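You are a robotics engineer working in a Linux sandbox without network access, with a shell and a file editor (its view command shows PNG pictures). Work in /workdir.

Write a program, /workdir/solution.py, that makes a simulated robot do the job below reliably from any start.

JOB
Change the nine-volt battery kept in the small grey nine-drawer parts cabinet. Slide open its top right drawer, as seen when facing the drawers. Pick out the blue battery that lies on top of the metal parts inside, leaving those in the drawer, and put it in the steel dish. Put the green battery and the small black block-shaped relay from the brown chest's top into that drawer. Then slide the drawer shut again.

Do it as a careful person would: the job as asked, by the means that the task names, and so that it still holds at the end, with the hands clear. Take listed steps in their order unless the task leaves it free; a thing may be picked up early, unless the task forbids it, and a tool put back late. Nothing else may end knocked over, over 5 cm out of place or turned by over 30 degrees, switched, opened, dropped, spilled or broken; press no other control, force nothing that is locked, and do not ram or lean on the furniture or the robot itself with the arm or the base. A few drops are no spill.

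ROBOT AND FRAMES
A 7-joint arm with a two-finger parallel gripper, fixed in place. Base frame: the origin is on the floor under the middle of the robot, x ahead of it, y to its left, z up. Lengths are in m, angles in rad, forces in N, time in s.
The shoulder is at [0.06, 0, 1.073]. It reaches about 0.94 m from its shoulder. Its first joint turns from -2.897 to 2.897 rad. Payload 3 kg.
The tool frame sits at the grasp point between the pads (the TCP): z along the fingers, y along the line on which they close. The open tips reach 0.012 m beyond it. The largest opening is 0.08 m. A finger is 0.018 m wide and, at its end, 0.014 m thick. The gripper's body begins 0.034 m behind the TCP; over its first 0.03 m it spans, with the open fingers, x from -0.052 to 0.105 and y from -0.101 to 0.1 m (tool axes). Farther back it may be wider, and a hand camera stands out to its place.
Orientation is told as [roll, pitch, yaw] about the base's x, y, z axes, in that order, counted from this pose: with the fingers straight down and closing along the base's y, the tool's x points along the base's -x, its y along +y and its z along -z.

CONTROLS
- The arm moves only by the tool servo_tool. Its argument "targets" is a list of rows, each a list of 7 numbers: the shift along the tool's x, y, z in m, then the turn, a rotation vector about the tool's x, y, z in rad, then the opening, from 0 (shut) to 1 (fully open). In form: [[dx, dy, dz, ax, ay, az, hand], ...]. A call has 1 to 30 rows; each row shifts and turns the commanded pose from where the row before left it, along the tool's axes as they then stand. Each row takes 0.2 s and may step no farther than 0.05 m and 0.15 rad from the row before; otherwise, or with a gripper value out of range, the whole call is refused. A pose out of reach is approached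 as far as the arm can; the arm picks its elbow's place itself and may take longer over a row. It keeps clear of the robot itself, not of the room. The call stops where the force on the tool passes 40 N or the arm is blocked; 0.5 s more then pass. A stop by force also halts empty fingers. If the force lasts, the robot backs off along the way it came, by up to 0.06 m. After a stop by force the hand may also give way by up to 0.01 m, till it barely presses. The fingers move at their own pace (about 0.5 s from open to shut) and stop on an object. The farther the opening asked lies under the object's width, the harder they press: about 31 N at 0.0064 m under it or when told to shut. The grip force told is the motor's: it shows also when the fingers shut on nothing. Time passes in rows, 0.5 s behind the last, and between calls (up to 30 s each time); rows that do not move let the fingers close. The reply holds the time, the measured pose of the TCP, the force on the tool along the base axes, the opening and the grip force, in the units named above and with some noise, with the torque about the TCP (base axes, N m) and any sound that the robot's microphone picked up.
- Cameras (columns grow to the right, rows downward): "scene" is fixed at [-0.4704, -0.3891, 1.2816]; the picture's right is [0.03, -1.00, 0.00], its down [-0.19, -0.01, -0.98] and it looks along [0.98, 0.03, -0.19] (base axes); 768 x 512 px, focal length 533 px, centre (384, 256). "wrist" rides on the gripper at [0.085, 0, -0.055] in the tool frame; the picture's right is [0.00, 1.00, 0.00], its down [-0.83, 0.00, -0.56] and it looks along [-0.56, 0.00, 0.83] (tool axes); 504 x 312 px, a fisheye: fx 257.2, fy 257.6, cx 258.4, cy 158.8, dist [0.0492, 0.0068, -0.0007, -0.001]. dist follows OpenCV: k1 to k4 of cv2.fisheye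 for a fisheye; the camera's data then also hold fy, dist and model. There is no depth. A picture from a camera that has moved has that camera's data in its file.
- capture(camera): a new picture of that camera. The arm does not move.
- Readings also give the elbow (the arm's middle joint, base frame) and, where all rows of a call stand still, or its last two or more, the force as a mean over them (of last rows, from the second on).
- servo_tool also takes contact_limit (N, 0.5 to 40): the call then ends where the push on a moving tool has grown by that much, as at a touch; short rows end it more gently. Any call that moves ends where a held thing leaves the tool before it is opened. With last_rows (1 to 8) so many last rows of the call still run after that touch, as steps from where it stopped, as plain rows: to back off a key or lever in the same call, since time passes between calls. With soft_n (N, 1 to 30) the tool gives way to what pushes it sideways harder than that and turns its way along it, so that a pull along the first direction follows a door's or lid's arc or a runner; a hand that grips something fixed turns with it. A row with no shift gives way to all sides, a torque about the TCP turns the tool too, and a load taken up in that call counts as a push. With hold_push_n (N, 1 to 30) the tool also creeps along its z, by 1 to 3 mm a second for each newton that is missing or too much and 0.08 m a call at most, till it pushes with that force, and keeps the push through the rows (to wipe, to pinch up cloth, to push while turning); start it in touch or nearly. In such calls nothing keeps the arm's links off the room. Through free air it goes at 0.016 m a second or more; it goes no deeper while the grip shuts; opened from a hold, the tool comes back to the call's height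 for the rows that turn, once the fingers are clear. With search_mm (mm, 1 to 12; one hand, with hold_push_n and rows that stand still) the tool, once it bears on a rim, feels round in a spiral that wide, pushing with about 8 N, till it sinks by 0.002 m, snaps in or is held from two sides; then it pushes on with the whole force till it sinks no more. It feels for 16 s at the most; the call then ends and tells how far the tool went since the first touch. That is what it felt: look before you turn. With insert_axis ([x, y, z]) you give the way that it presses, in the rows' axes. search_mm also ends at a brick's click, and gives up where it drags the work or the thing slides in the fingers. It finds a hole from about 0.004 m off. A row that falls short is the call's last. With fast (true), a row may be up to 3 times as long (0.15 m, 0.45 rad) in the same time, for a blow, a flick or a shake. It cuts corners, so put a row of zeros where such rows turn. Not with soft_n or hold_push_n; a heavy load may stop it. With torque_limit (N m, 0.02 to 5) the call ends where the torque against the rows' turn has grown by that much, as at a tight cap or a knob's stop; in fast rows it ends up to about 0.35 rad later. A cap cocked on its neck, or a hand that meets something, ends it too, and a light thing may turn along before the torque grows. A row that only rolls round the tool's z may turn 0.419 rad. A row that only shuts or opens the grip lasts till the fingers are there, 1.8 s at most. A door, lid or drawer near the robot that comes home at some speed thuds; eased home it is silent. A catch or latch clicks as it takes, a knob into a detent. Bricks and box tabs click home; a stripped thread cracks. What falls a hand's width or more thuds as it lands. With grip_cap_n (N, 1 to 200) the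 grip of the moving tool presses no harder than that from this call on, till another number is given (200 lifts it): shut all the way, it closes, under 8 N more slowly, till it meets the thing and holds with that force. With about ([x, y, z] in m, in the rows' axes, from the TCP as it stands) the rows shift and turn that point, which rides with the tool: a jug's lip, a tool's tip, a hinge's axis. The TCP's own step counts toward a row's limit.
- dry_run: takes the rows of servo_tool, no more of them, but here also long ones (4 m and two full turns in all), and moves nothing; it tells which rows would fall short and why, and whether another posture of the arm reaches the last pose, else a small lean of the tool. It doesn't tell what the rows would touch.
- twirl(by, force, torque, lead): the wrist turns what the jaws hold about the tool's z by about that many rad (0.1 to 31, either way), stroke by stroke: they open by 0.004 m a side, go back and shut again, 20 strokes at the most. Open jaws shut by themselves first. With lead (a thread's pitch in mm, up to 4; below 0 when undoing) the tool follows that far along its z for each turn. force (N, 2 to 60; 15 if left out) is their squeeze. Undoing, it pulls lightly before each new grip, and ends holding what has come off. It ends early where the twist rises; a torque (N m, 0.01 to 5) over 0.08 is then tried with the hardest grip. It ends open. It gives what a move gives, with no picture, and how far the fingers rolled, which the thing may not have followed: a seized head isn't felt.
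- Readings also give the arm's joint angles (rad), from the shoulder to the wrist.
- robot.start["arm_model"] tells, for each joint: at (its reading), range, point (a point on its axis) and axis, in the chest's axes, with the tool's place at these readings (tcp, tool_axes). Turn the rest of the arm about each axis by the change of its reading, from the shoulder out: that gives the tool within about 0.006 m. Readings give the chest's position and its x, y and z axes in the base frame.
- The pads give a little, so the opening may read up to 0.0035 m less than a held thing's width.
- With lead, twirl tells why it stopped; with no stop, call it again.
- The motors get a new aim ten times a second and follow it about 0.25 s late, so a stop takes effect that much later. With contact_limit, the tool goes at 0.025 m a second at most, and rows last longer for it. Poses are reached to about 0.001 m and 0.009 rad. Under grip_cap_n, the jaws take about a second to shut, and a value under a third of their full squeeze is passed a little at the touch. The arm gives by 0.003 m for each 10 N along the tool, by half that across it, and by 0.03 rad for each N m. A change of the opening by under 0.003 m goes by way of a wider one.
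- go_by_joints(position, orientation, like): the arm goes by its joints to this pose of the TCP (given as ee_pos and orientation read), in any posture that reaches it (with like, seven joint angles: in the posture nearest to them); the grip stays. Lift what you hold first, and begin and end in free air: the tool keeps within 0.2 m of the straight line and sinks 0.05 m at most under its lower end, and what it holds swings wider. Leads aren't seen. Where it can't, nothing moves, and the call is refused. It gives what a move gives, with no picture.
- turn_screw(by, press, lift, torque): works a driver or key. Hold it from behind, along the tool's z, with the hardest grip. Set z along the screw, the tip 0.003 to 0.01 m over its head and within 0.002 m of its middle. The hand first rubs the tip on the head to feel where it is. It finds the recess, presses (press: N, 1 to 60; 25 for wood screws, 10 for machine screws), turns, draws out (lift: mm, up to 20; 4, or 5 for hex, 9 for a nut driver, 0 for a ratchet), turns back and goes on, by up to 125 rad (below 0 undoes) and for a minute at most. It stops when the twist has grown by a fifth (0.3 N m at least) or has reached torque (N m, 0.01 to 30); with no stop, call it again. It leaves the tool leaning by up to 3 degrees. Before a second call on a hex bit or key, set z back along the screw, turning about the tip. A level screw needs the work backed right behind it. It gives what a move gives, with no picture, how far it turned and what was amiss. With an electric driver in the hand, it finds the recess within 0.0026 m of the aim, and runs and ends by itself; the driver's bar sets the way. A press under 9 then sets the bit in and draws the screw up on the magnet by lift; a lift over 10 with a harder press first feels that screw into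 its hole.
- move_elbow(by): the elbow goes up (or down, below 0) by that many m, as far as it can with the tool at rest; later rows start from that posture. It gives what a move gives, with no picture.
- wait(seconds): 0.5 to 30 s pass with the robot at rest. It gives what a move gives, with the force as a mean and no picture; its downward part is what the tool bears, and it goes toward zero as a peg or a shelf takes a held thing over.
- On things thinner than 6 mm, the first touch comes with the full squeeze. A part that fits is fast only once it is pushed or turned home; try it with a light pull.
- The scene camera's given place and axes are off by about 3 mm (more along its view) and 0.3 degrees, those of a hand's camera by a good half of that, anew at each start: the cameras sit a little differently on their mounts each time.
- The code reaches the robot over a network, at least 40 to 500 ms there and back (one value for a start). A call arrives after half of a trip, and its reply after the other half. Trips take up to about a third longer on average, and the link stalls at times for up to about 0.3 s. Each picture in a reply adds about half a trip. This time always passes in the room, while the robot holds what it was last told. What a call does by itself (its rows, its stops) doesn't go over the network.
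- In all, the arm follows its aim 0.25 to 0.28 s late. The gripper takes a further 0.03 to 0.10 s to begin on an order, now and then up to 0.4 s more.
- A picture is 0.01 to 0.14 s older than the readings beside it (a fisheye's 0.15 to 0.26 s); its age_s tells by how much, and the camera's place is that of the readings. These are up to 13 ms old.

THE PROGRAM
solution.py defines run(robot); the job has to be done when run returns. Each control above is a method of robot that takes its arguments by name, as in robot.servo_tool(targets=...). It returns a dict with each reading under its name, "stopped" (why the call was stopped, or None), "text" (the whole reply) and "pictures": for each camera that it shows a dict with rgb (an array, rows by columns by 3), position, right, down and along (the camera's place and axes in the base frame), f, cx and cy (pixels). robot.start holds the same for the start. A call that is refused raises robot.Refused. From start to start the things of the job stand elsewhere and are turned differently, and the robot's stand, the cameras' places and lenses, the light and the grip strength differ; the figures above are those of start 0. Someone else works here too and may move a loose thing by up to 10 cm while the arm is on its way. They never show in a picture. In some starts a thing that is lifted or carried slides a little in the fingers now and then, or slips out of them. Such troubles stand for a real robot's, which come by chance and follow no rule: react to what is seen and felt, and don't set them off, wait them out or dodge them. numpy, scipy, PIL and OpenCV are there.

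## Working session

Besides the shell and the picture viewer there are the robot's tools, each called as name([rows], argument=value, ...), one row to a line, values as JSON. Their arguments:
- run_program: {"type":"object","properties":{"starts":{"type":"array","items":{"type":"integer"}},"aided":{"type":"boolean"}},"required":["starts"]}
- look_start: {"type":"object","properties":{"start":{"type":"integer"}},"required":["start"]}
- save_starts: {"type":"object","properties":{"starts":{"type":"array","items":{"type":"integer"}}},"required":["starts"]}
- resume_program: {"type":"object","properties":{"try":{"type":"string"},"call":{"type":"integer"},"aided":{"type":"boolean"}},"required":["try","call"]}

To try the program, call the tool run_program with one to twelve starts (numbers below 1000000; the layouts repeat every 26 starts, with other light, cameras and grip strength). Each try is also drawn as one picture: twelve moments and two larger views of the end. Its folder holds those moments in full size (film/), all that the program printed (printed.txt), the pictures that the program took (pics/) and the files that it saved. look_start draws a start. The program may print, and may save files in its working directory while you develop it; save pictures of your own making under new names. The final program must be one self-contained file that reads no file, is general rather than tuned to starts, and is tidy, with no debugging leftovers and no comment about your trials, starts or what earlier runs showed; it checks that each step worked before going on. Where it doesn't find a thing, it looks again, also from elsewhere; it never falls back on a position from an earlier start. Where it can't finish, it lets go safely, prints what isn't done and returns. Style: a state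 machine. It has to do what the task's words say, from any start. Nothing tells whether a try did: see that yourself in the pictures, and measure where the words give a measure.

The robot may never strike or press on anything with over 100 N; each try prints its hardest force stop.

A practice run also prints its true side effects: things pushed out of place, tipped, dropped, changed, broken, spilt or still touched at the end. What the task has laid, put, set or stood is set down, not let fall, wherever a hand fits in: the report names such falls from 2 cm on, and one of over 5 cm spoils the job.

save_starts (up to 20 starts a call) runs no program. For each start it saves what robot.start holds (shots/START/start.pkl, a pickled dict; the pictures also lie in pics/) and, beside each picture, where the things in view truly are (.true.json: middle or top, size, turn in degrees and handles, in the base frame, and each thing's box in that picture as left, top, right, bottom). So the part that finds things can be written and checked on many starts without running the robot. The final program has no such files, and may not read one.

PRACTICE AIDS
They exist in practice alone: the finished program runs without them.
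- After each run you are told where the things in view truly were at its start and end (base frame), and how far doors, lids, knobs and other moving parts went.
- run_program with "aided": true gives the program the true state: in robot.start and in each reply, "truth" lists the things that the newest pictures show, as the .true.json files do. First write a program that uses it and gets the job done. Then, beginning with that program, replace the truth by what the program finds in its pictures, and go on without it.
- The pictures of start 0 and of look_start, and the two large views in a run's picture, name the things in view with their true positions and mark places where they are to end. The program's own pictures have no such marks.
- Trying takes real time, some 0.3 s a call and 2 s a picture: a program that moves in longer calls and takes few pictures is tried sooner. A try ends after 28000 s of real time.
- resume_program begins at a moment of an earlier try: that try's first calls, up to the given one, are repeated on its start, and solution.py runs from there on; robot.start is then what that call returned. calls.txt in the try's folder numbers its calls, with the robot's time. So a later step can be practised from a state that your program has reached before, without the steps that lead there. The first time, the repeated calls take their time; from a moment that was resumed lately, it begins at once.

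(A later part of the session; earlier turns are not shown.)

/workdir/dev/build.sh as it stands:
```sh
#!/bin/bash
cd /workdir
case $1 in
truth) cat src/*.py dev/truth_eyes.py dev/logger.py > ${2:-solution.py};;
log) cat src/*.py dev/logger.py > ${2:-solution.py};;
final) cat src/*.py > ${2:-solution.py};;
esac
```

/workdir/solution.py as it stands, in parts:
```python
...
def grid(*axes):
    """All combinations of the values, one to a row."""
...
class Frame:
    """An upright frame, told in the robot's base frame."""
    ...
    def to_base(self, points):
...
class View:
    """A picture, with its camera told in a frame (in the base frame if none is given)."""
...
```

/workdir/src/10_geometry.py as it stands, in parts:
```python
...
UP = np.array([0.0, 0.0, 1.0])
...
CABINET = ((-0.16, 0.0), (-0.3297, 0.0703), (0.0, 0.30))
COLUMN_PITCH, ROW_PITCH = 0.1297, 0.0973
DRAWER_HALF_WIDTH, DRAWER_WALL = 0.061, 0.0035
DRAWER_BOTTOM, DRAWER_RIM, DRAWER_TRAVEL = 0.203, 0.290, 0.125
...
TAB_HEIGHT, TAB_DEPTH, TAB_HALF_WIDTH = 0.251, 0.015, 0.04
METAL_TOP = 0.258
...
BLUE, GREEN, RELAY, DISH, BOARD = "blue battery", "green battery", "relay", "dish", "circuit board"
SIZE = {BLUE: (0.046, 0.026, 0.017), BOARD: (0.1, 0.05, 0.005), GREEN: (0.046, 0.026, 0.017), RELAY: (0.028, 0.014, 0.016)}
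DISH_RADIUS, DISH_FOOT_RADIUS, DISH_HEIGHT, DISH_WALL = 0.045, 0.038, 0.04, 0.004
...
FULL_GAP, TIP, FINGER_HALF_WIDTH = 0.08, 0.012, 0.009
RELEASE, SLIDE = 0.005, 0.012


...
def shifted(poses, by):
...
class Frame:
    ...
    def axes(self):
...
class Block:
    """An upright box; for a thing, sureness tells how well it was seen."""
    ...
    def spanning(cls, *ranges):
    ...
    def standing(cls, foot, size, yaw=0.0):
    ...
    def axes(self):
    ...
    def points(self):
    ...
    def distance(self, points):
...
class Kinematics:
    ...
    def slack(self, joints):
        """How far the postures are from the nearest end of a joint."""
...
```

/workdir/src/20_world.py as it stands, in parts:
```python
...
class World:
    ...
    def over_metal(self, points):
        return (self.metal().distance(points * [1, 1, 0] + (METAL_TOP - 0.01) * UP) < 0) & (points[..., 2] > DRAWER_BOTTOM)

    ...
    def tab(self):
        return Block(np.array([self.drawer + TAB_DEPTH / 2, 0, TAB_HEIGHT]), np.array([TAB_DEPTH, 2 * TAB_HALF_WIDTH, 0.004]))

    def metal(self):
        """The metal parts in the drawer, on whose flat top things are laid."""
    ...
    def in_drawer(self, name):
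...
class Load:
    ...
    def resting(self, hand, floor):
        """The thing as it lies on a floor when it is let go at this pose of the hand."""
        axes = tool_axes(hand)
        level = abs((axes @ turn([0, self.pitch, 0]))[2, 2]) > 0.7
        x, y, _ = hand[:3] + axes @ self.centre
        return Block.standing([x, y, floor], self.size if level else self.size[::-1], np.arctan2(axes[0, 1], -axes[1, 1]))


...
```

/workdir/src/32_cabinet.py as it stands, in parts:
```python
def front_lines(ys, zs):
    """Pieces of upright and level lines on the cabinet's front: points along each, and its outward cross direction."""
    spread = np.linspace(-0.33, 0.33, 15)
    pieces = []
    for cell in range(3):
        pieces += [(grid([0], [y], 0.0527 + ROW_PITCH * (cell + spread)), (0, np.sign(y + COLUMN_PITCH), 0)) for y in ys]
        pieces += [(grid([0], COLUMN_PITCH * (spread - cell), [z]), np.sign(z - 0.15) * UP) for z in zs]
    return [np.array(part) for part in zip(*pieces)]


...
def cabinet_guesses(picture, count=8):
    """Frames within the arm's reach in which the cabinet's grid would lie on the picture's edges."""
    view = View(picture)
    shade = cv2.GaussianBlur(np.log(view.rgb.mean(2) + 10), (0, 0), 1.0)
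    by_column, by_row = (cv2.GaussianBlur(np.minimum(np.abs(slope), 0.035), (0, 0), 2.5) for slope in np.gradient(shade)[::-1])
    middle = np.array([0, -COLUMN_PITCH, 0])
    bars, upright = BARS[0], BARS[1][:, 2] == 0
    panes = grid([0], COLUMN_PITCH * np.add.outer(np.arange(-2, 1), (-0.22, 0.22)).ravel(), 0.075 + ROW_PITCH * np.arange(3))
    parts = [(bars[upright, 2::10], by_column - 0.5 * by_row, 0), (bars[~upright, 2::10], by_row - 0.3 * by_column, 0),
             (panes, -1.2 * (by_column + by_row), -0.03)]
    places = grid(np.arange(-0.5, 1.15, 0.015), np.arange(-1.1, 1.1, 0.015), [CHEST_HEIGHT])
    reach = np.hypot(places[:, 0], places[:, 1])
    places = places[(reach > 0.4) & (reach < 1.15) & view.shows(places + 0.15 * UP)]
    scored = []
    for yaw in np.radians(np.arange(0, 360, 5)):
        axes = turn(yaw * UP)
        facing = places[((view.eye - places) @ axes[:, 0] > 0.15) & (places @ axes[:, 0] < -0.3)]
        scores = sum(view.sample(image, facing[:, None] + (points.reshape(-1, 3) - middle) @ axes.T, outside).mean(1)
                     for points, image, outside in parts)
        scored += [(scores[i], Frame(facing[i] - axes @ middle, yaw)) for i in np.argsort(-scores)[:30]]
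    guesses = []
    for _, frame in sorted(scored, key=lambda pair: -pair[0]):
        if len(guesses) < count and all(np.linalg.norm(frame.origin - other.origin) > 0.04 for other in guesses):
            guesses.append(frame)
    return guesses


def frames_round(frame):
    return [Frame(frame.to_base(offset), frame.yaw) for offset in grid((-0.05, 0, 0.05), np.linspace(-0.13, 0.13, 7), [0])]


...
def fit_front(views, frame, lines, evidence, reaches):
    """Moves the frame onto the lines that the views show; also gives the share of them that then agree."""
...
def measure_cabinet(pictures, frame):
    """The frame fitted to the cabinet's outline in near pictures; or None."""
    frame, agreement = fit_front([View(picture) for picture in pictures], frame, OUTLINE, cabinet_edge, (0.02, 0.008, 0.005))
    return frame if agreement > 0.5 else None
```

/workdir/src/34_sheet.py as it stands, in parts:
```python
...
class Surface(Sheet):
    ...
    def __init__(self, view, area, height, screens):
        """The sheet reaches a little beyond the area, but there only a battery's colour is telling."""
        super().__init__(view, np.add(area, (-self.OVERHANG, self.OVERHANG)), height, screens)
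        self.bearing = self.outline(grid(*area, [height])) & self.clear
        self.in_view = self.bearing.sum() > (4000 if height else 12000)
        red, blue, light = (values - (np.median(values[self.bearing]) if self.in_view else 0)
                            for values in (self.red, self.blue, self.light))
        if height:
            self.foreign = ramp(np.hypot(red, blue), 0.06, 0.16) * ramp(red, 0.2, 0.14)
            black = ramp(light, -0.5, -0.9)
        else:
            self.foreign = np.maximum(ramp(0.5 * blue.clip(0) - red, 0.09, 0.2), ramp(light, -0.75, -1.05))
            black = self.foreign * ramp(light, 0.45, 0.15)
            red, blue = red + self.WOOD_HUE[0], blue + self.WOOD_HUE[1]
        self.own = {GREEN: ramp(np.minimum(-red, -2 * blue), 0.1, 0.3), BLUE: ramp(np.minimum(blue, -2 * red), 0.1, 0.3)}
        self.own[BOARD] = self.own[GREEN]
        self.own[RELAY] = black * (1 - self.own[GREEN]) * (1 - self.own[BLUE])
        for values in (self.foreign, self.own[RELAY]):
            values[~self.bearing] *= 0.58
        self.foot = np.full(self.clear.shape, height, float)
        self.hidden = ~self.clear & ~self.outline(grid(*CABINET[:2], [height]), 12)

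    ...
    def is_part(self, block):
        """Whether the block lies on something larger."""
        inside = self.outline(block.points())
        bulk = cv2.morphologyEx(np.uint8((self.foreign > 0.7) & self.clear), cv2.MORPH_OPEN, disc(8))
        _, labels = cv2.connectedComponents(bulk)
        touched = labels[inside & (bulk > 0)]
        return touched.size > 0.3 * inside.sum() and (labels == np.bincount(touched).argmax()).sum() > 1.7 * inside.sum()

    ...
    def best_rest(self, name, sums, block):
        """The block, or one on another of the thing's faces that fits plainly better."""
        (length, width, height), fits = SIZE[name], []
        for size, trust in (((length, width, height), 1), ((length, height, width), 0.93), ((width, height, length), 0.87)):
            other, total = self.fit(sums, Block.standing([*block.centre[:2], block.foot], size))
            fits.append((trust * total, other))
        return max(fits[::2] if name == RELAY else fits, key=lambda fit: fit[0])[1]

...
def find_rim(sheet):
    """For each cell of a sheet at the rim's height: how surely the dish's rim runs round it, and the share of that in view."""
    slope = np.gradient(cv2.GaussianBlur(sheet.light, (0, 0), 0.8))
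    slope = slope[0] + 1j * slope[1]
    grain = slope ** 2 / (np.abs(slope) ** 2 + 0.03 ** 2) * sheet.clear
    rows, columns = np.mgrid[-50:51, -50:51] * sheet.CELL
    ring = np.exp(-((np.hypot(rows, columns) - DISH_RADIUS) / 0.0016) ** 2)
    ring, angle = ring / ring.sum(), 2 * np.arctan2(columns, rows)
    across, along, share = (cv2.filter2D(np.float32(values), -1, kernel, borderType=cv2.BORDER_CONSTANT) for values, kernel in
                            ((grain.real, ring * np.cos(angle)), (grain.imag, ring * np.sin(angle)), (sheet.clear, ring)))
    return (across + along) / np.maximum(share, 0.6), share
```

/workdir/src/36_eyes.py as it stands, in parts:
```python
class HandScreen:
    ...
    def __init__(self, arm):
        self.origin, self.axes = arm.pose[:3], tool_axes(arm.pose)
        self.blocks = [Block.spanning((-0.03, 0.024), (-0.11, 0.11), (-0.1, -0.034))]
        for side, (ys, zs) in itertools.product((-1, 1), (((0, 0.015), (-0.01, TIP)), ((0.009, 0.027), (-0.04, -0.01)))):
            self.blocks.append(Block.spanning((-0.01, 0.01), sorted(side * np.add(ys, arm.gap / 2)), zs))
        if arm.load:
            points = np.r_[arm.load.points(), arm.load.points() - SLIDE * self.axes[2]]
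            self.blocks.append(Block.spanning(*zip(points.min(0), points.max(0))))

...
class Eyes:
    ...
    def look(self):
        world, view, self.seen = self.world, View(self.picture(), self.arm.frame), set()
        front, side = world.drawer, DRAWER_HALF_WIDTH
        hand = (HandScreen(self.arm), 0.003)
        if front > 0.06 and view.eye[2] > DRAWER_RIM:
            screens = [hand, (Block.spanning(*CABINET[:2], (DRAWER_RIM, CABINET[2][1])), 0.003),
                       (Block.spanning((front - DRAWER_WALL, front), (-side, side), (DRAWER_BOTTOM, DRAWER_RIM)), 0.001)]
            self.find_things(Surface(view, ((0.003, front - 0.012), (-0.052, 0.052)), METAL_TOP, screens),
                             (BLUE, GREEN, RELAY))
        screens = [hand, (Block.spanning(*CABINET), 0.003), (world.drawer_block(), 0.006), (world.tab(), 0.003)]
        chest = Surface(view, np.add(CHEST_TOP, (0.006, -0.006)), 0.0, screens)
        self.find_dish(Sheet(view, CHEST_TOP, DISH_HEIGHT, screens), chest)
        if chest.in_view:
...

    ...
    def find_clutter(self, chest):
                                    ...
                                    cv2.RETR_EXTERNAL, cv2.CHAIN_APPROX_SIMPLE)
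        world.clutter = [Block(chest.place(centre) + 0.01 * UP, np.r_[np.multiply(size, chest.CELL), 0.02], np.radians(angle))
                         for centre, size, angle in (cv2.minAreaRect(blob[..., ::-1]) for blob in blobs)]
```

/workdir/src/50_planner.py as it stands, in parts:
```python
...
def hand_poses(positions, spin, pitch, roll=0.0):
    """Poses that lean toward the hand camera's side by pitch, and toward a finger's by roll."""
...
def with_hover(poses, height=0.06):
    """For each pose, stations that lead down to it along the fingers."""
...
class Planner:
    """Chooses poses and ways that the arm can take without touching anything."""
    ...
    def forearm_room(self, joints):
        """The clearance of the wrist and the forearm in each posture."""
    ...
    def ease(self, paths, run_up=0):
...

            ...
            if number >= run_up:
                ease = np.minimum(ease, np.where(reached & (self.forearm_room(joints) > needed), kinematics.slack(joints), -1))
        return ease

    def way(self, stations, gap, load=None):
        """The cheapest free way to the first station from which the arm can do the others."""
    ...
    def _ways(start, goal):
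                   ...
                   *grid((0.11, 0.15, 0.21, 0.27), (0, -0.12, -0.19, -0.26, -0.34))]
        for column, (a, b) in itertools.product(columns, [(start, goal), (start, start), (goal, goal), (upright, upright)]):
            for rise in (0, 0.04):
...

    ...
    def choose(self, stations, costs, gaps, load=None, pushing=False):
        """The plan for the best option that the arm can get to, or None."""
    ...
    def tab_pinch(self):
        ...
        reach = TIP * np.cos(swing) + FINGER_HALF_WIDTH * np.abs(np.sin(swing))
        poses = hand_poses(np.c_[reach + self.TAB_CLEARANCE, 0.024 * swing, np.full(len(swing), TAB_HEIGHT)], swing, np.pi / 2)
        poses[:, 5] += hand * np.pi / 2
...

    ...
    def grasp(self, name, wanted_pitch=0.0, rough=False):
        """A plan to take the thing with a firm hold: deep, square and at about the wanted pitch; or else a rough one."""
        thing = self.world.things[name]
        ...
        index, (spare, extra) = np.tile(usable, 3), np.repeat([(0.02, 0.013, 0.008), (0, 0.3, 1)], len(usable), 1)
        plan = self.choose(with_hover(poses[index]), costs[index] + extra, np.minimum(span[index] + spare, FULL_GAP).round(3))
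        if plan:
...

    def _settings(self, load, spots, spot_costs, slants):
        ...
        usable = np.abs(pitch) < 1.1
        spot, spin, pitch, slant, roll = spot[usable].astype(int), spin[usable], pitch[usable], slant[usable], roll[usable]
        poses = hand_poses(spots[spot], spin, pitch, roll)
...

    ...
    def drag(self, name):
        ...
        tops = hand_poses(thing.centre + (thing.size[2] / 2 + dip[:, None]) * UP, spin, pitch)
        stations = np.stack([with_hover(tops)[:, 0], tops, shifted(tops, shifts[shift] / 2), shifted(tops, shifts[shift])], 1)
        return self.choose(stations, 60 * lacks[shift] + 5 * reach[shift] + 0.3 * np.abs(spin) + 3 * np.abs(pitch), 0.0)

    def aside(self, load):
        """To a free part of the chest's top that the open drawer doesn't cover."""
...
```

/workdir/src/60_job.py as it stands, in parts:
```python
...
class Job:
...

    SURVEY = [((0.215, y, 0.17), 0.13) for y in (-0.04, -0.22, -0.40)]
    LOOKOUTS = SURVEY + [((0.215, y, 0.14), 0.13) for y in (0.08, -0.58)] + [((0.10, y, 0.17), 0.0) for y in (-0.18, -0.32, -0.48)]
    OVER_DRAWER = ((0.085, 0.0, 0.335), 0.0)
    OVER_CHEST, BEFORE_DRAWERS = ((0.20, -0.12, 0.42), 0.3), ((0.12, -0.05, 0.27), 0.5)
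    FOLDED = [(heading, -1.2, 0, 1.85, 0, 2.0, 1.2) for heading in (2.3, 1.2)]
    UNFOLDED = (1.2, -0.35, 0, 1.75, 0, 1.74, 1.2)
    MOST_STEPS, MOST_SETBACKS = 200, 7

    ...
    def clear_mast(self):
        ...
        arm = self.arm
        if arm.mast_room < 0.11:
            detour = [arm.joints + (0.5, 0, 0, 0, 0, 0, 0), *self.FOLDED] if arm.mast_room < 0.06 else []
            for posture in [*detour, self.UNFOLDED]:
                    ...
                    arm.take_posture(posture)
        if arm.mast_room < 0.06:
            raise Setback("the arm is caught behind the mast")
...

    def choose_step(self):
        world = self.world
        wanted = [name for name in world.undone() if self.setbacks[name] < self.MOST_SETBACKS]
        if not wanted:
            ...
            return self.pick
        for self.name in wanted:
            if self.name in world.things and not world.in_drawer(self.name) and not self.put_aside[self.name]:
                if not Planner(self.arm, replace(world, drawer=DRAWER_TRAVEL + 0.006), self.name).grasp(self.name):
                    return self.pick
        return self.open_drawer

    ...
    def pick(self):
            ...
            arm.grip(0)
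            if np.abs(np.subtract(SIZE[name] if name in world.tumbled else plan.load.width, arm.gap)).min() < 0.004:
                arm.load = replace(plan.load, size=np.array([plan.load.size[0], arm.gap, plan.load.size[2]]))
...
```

```bash
cd /workdir && awk 'length>120{print FILENAME":"FNR": "length}' src/*.py | tr '\n' ' '; echo; dev/build.sh final /tmp/final.py; python3 -m pyflakes /tmp/final.py 2>&1 | head; python3 - <<'E'
import ast,re,collections
s=open('/tmp/final.py').read();t=ast.parse(s)
names=set()
for n in ast.walk(t):
    if isinstance(n,(ast.FunctionDef,ast.ClassDef)): names.add(n.name)
    if isinstance(n,ast.Name) and isinstance(n.ctx,ast.Store): names.add(n.id)
    if isinstance(n,ast.Attribute) and isinstance(n.ctx,ast.Store): names.add(n.attr)
    if isinstance(n,ast.alias): names.add(n.asname or n.name)
c=collections.Counter(re.findall(r'\w+',s));print([n for n in names if c[n]<2])
E
```

```text
src/10_geometry.py:38: 123 src/20_world.py:52: 123 src/20_world.py:59: 126 src/20_world.py:132: 122 src/32_cabinet.py:8: 121 src/32_cabinet.py:21: 127 src/32_cabinet.py:24: 125 src/32_cabinet.py:45: 123 src/32_cabinet.py:102: 125 src/34_sheet.py:101: 121 src/34_sheet.py:142: 121 src/34_sheet.py:162: 124 src/34_sheet.py:196: 127 src/34_sheet.py:203: 126 src/34_sheet.py:204: 122 src/36_eyes.py:9: 121 src/36_eyes.py:43: 121 src/36_eyes.py:120: 126 src/50_planner.py:75: 127 src/50_planner.py:113: 124 src/50_planner.py:166: 127 src/50_planner.py:183: 121 src/50_planner.py:203: 126 src/50_planner.py:217: 123 src/50_planner.py:273: 126 src/60_job.py:15: 131 
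python3.13: No module named pyflakes
[]
```

```bash
cd /workdir && cp -r src /tmp/src_bak && python3 - <<'E'
def sub(p,a,b):
    p='src/'+p;s=open(p).read();assert s.count(a)==1,(p,a);open(p,'w').write(s.replace(a,b))
g='10_geometry.py'
sub(g,'''SIZE = {BLUE: (0.046, 0.026, 0.017), BOARD: (0.1, 0.05, 0.005), GREEN: (0.046, 0.026, 0.017), RELAY: (0.028, 0.014, 0.016)}''',
'''BATTERY_SIZE = (0.046, 0.026, 0.017)
SIZE = {BLUE: BATTERY_SIZE, BOARD: (0.1, 0.05, 0.005), GREEN: BATTERY_SIZE, RELAY: (0.028, 0.014, 0.016)}''')
sub(g,'''RELEASE, SLIDE = 0.005, 0.012
''','''RELEASE = 0.005  # how much wider the fingers open to let go
SLIDE = 0.012  # how far a held thing may have slid down in them
''')
w='20_world.py'
sub(w,'''        return (self.metal().distance(points * [1, 1, 0] + (METAL_TOP - 0.01) * UP) < 0) & (points[..., 2] > DRAWER_BOTTOM)''',
'''        sunk = points * [1, 1, 0] + (METAL_TOP - 0.01) * UP
        return (self.metal().distance(sunk) < 0) & (points[..., 2] > DRAWER_BOTTOM)''')
sub(w,'''TAB_HEIGHT]), np.array([TAB_DEPTH''','''TAB_HEIGHT]),
                     np.array([TAB_DEPTH''')
sub(w,'''        return Block.standing([x, y, floor], self.size if level else self.size[::-1], np.arctan2(axes[0, 1], -axes[1, 1]))''',
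'''        yaw = np.arctan2(axes[0, 1], -axes[1, 1])
        return Block.standing([x, y, floor], self.size if level else self.size[::-1], yaw)''')
c='32_cabinet.py'
sub(c,'''(0, np.sign(y + COLUMN_PITCH), 0)) for y in ys]''','''(0, np.sign(y + COLUMN_PITCH), 0))
                   for y in ys]''')
sub(c,'''    by_column, by_row = (cv2.GaussianBlur(np.minimum(np.abs(slope), 0.035), (0, 0), 2.5) for slope in np.gradient(shade)[::-1])''',
'''    by_row, by_column = (cv2.GaussianBlur(np.minimum(np.abs(slope), 0.035), (0, 0), 2.5)
                         for slope in np.gradient(shade))''')
sub(c,'''.ravel(), 0.075 + ROW''','''.ravel(),
                 0.075 + ROW''')
sub(c,'''    frame, agreement = fit_front([View(picture) for picture in pictures], frame,''','''    views = [View(picture) for picture in pictures]
    frame, agreement = fit_front(views, frame,''')
s='34_sheet.py'
sub(s,'''0.1, 0.3), BLUE: ramp''','''0.1, 0.3),
                    BLUE: ramp''')
sub(s,'''        return touched.size > 0.3 * inside.sum() and (labels == np.bincount(touched).argmax()).sum() > 1.7 * inside.sum()''',
'''        return (touched.size > 0.3 * inside.sum()
                and (labels == np.bincount(touched).argmax()).sum() > 1.7 * inside.sum())''')
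sub(s,'''        for size, trust in (((length, width, height), 1), ((length, height, width), 0.93), ((width, height, length), 0.87)):''',
'''        rests = (length, width, height), (length, height, width), (width, height, length)
        for size, trust in zip(rests, (1, 0.93, 0.87)):''')
sub(s,'''"""For each cell of a sheet at the rim's height: how surely the dish's rim runs round it, and the share of that in view."""''',
'''"""How surely the dish's rim runs round each cell of a sheet at its height, and the share of it in view."""''')
sub(s,'''    across, along, share = (cv2.filter2D(np.float32(values), -1, kernel, borderType=cv2.BORDER_CONSTANT) for values, kernel in
                            ((grain.real, ring * np.cos(angle)), (grain.imag, ring * np.sin(angle)), (sheet.clear, ring)))''',
'''    parts = (grain.real, ring * np.cos(angle)), (grain.imag, ring * np.sin(angle)), (sheet.clear, ring)
    across, along, share = (cv2.filter2D(np.float32(values), -1, kernel, borderType=cv2.BORDER_CONSTANT)
                            for values, kernel in parts)''')
e='36_eyes.py'
sub(e,'''        for side, (ys, zs) in itertools.product((-1, 1), (((0, 0.015), (-0.01, TIP)), ((0.009, 0.027), (-0.04, -0.01)))):''',
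'''        tip, root = ((0, 0.015), (-0.01, TIP)), ((0.009, 0.027), (-0.04, -0.01))
        for side, (ys, zs) in itertools.product((-1, 1), (tip, root)):''')
sub(e,'''            screens = [hand, (Block.spanning(*CABINET[:2], (DRAWER_RIM, CABINET[2][1])), 0.003),
                       (Block.spanning((front - DRAWER_WALL, front), (-side, side), (DRAWER_BOTTOM, DRAWER_RIM)), 0.001)]''',
'''            roof = Block.spanning(*CABINET[:2], (DRAWER_RIM, CABINET[2][1]))
            wall = Block.spanning((front - DRAWER_WALL, front), (-side, side), (DRAWER_BOTTOM, DRAWER_RIM))
            screens = [hand, (roof, 0.003), (wall, 0.001)]''')
sub(e,'''chest.CELL), 0.02], np.radians(angle))''','''chest.CELL), 0.02],
                               np.radians(angle))''')
p='50_planner.py'
sub(p,'''                ease = np.minimum(ease, np.where(reached & (self.forearm_room(joints) > needed), kinematics.slack(joints), -1))''',
'''                possible = reached & (self.forearm_room(joints) > needed)
                ease = np.minimum(ease, np.where(possible, kinematics.slack(joints), -1))''')
sub(p,'''        for column, (a, b) in itertools.product(columns, [(start, goal), (start, start), (goal, goal), (upright, upright)]):''',
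'''        attitudes = [(start, goal), (start, start), (goal, goal), (upright, upright)]
        for column, (a, b) in itertools.product(columns, attitudes):''')
sub(p,'''        poses = hand_poses(np.c_[reach + self.TAB_CLEARANCE, 0.024 * swing, np.full(len(swing), TAB_HEIGHT)], swing, np.pi / 2)''',
'''        positions = np.c_[reach + self.TAB_CLEARANCE, 0.024 * swing, np.full(len(swing), TAB_HEIGHT)]
        poses = hand_poses(positions, swing, np.pi / 2)''')
sub(p,'''"""A plan to take the thing with a firm hold: deep, square and at about the wanted pitch; or else a rough one."""''',
'''"""A plan to take the thing firmly: deep, square and at about the wanted pitch; with rough, in any way."""''')
sub(p,'''        plan = self.choose(with_hover(poses[index]), costs[index] + extra, np.minimum(span[index] + spare, FULL_GAP).round(3))''',
'''        gaps = np.minimum(span[index] + spare, FULL_GAP).round(3)
        plan = self.choose(with_hover(poses[index]), costs[index] + extra, gaps)''')
sub(p,'''        spot, spin, pitch, slant, roll = spot[usable].astype(int), spin[usable], pitch[usable], slant[usable], roll[usable]''',
'''        spot, spin, pitch, slant, roll = (values[usable] for values in (spot.astype(int), spin, pitch, slant, roll))''')
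sub(p,'''        return self.choose(stations, 60 * lacks[shift] + 5 * reach[shift] + 0.3 * np.abs(spin) + 3 * np.abs(pitch), 0.0)''',
'''        costs = 60 * lacks[shift] + 5 * reach[shift] + 0.3 * np.abs(spin) + 3 * np.abs(pitch)
        return self.choose(stations, costs, 0.0)''')
sub(p,'''        stations = np.stack([with_hover(tops)[:, 0], tops, shifted(tops, shifts[shift] / 2), shifted(tops, shifts[shift])], 1)''',
'''        slide = [shifted(tops, share * shifts[shift]) for share in (0, 0.5, 1)]
        stations = np.stack([with_hover(tops)[:, 0], *slide], 1)''')
j='60_job.py'
sub(j,'''    LOOKOUTS = SURVEY + [((0.215, y, 0.14), 0.13) for y in (0.08, -0.58)] + [((0.10, y, 0.17), 0.0) for y in (-0.18, -0.32, -0.48)]''',
'''    LOOKOUTS = (SURVEY + [((0.215, y, 0.14), 0.13) for y in (0.08, -0.58)]
                + [((0.10, y, 0.17), 0.0) for y in (-0.18, -0.32, -0.48)])''')
sub(j,'''    SURVEY = [''','''    # Lookouts: a place of the hand and its pitch.
    SURVEY = [''')
sub(j,'''    FOLDED = [''','''
    # Joint angles that lead past the mast, and the forearm's room at which it is near the mast or caught by it.
    FOLDED = [''')
sub(j,'''    MOST_STEPS, MOST''','''    NEAR_MAST, BEHIND_MAST = 0.11, 0.06

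    MOST_STEPS, MOST''')
sub(j,'''        if arm.mast_room < 0.11:''','''        if arm.mast_room < self.NEAR_MAST:''')
sub(j,'''if arm.mast_room < 0.06 else []''','''if arm.mast_room < self.BEHIND_MAST else []''')
sub(j,'''        if arm.mast_room < 0.06:''','''        if arm.mast_room < self.BEHIND_MAST:''')
sub(j,'''    def choose_step(self):
''','''    def choose_step(self):
        """Takes the job's steps in order; a thing that the open drawer would cover is first moved aside."""
''')
sub(j,'''        for self.name in wanted:
            if self.name in world.things and not world.in_drawer(self.name) and not self.put_aside[self.name]:
                if not Planner(self.arm, replace(world, drawer=DRAWER_TRAVEL + 0.006), self.name).grasp(self.name):
                    return self.pick
''','''        opened = replace(world, drawer=DRAWER_TRAVEL + 0.006)
        for name in wanted:
            on_chest = name in world.things and not world.in_drawer(name)
            if on_chest and not self.put_aside[name] and not Planner(self.arm, opened, name).grasp(name):
                self.name = name
                return self.pick
''')
sub(j,'''arm.gap)).min() < 0.004:''','''arm.gap)).min() < 0.005:''')
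E
awk 'length>120{print FILENAME":"FNR": "length}' src/*.py; cd dev && (python3 mock.py 0 6 a > /tmp/ma.txt 2>&1 & python3 mock.py 6 12 b > /tmp/mb.txt 2>&1; wait); cat /tmp/ma.txt /tmp/mb.txt | cut -c1-40 | head -14 | tr '\n' '|'; python3 replay.py '018_start200' | tail -9 | cut -c1-100; cd /workdir && dev/build.sh final && grep -nE "open\(|pickle|DEBUG|truth" solution.py | head; wc solution.py
```

```text
src/32_cabinet.py:48: 123
0 Done.  t144 cpu5 sl0.33 el1.27 gre(l0 |1 Done.  t139 cpu5 sl0.66 el1.21 bla(l0 |2 Done.  t144 cpu5 sl0.54 el1.27 bla(l20|3 Done.  t140 cpu7 sl0.42 el1.28 bla(l0 |4 Done.  t116 cpu5 sl0.44 el1.31 tab35/-|5 Done.  t145 cpu6 sl0.36 el1.19 gre(l20|6 Done.  t166 cpu11 sl0.55 el1.27 gre(l0|7 Done.  t123 cpu7 sl0.48 el1.29 tab25/-|8 Done.  t191 cpu11 sl0.16 el1.25 gre(l2|9 Done.  t122 cpu5 sl0.32 el1.26 tab40/-|10 Done.  t117 cpu6 sl0.49 el1.24 tab-40|11 Done.  t158 cpu6 sl0.48 el1.28 gre(l0|circuit board 5 [0.9 1.2 0.5] [1.3 1.2 0.5]
blue battery near metal 2 [4.6 0.6 0.2] [4.6 0.6 0.3]
dish near 2 [0.4 0.  0. ] [0.4 0.  0. ]
indish 8 [17.6  0.2 89.4] [17.6  0.4 89.4]
green battery near 1 [1.9 1.1 0.5] [1.9 1.1 0.5]
green battery near metal 1 [1.2 2.1 4.1] [1.2 2.1 4.1]
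green battery metal 3 [1.2 1.3 0. ] [1.2 1.3 0. ]
relay near 2 [1.3 0.5 0.9] [1.5 0.5 0.9]
relay near metal 2 [0.5 1.1 7.3] [0.5 1.3 7.6]
 1601  8940 78016 solution.py
```

```bash
cd /workdir && python3 - <<'E'
p='src/32_cabinet.py';s=open(p).read()
a='''    return [Frame(frame.to_base(offset), frame.yaw) for offset in grid((-0.05, 0, 0.05), np.linspace(-0.13, 0.13, 7), [0])]'''
assert a in s
s=s.replace(a,'''    offsets = grid((-0.05, 0, 0.05), np.linspace(-0.13, 0.13, 7), [0])
    return [Frame(frame.to_base(offset), frame.yaw) for offset in offsets]''');open(p,'w').write(s)
E
awk 'length>120{print FILENAME":"FNR": "length}' src/*.py; dev/build.sh final; python3 -c "import solution" && md5sum solution.py
```

```text
1834b348de32446a87d190eb7c993d21  solution.py
```

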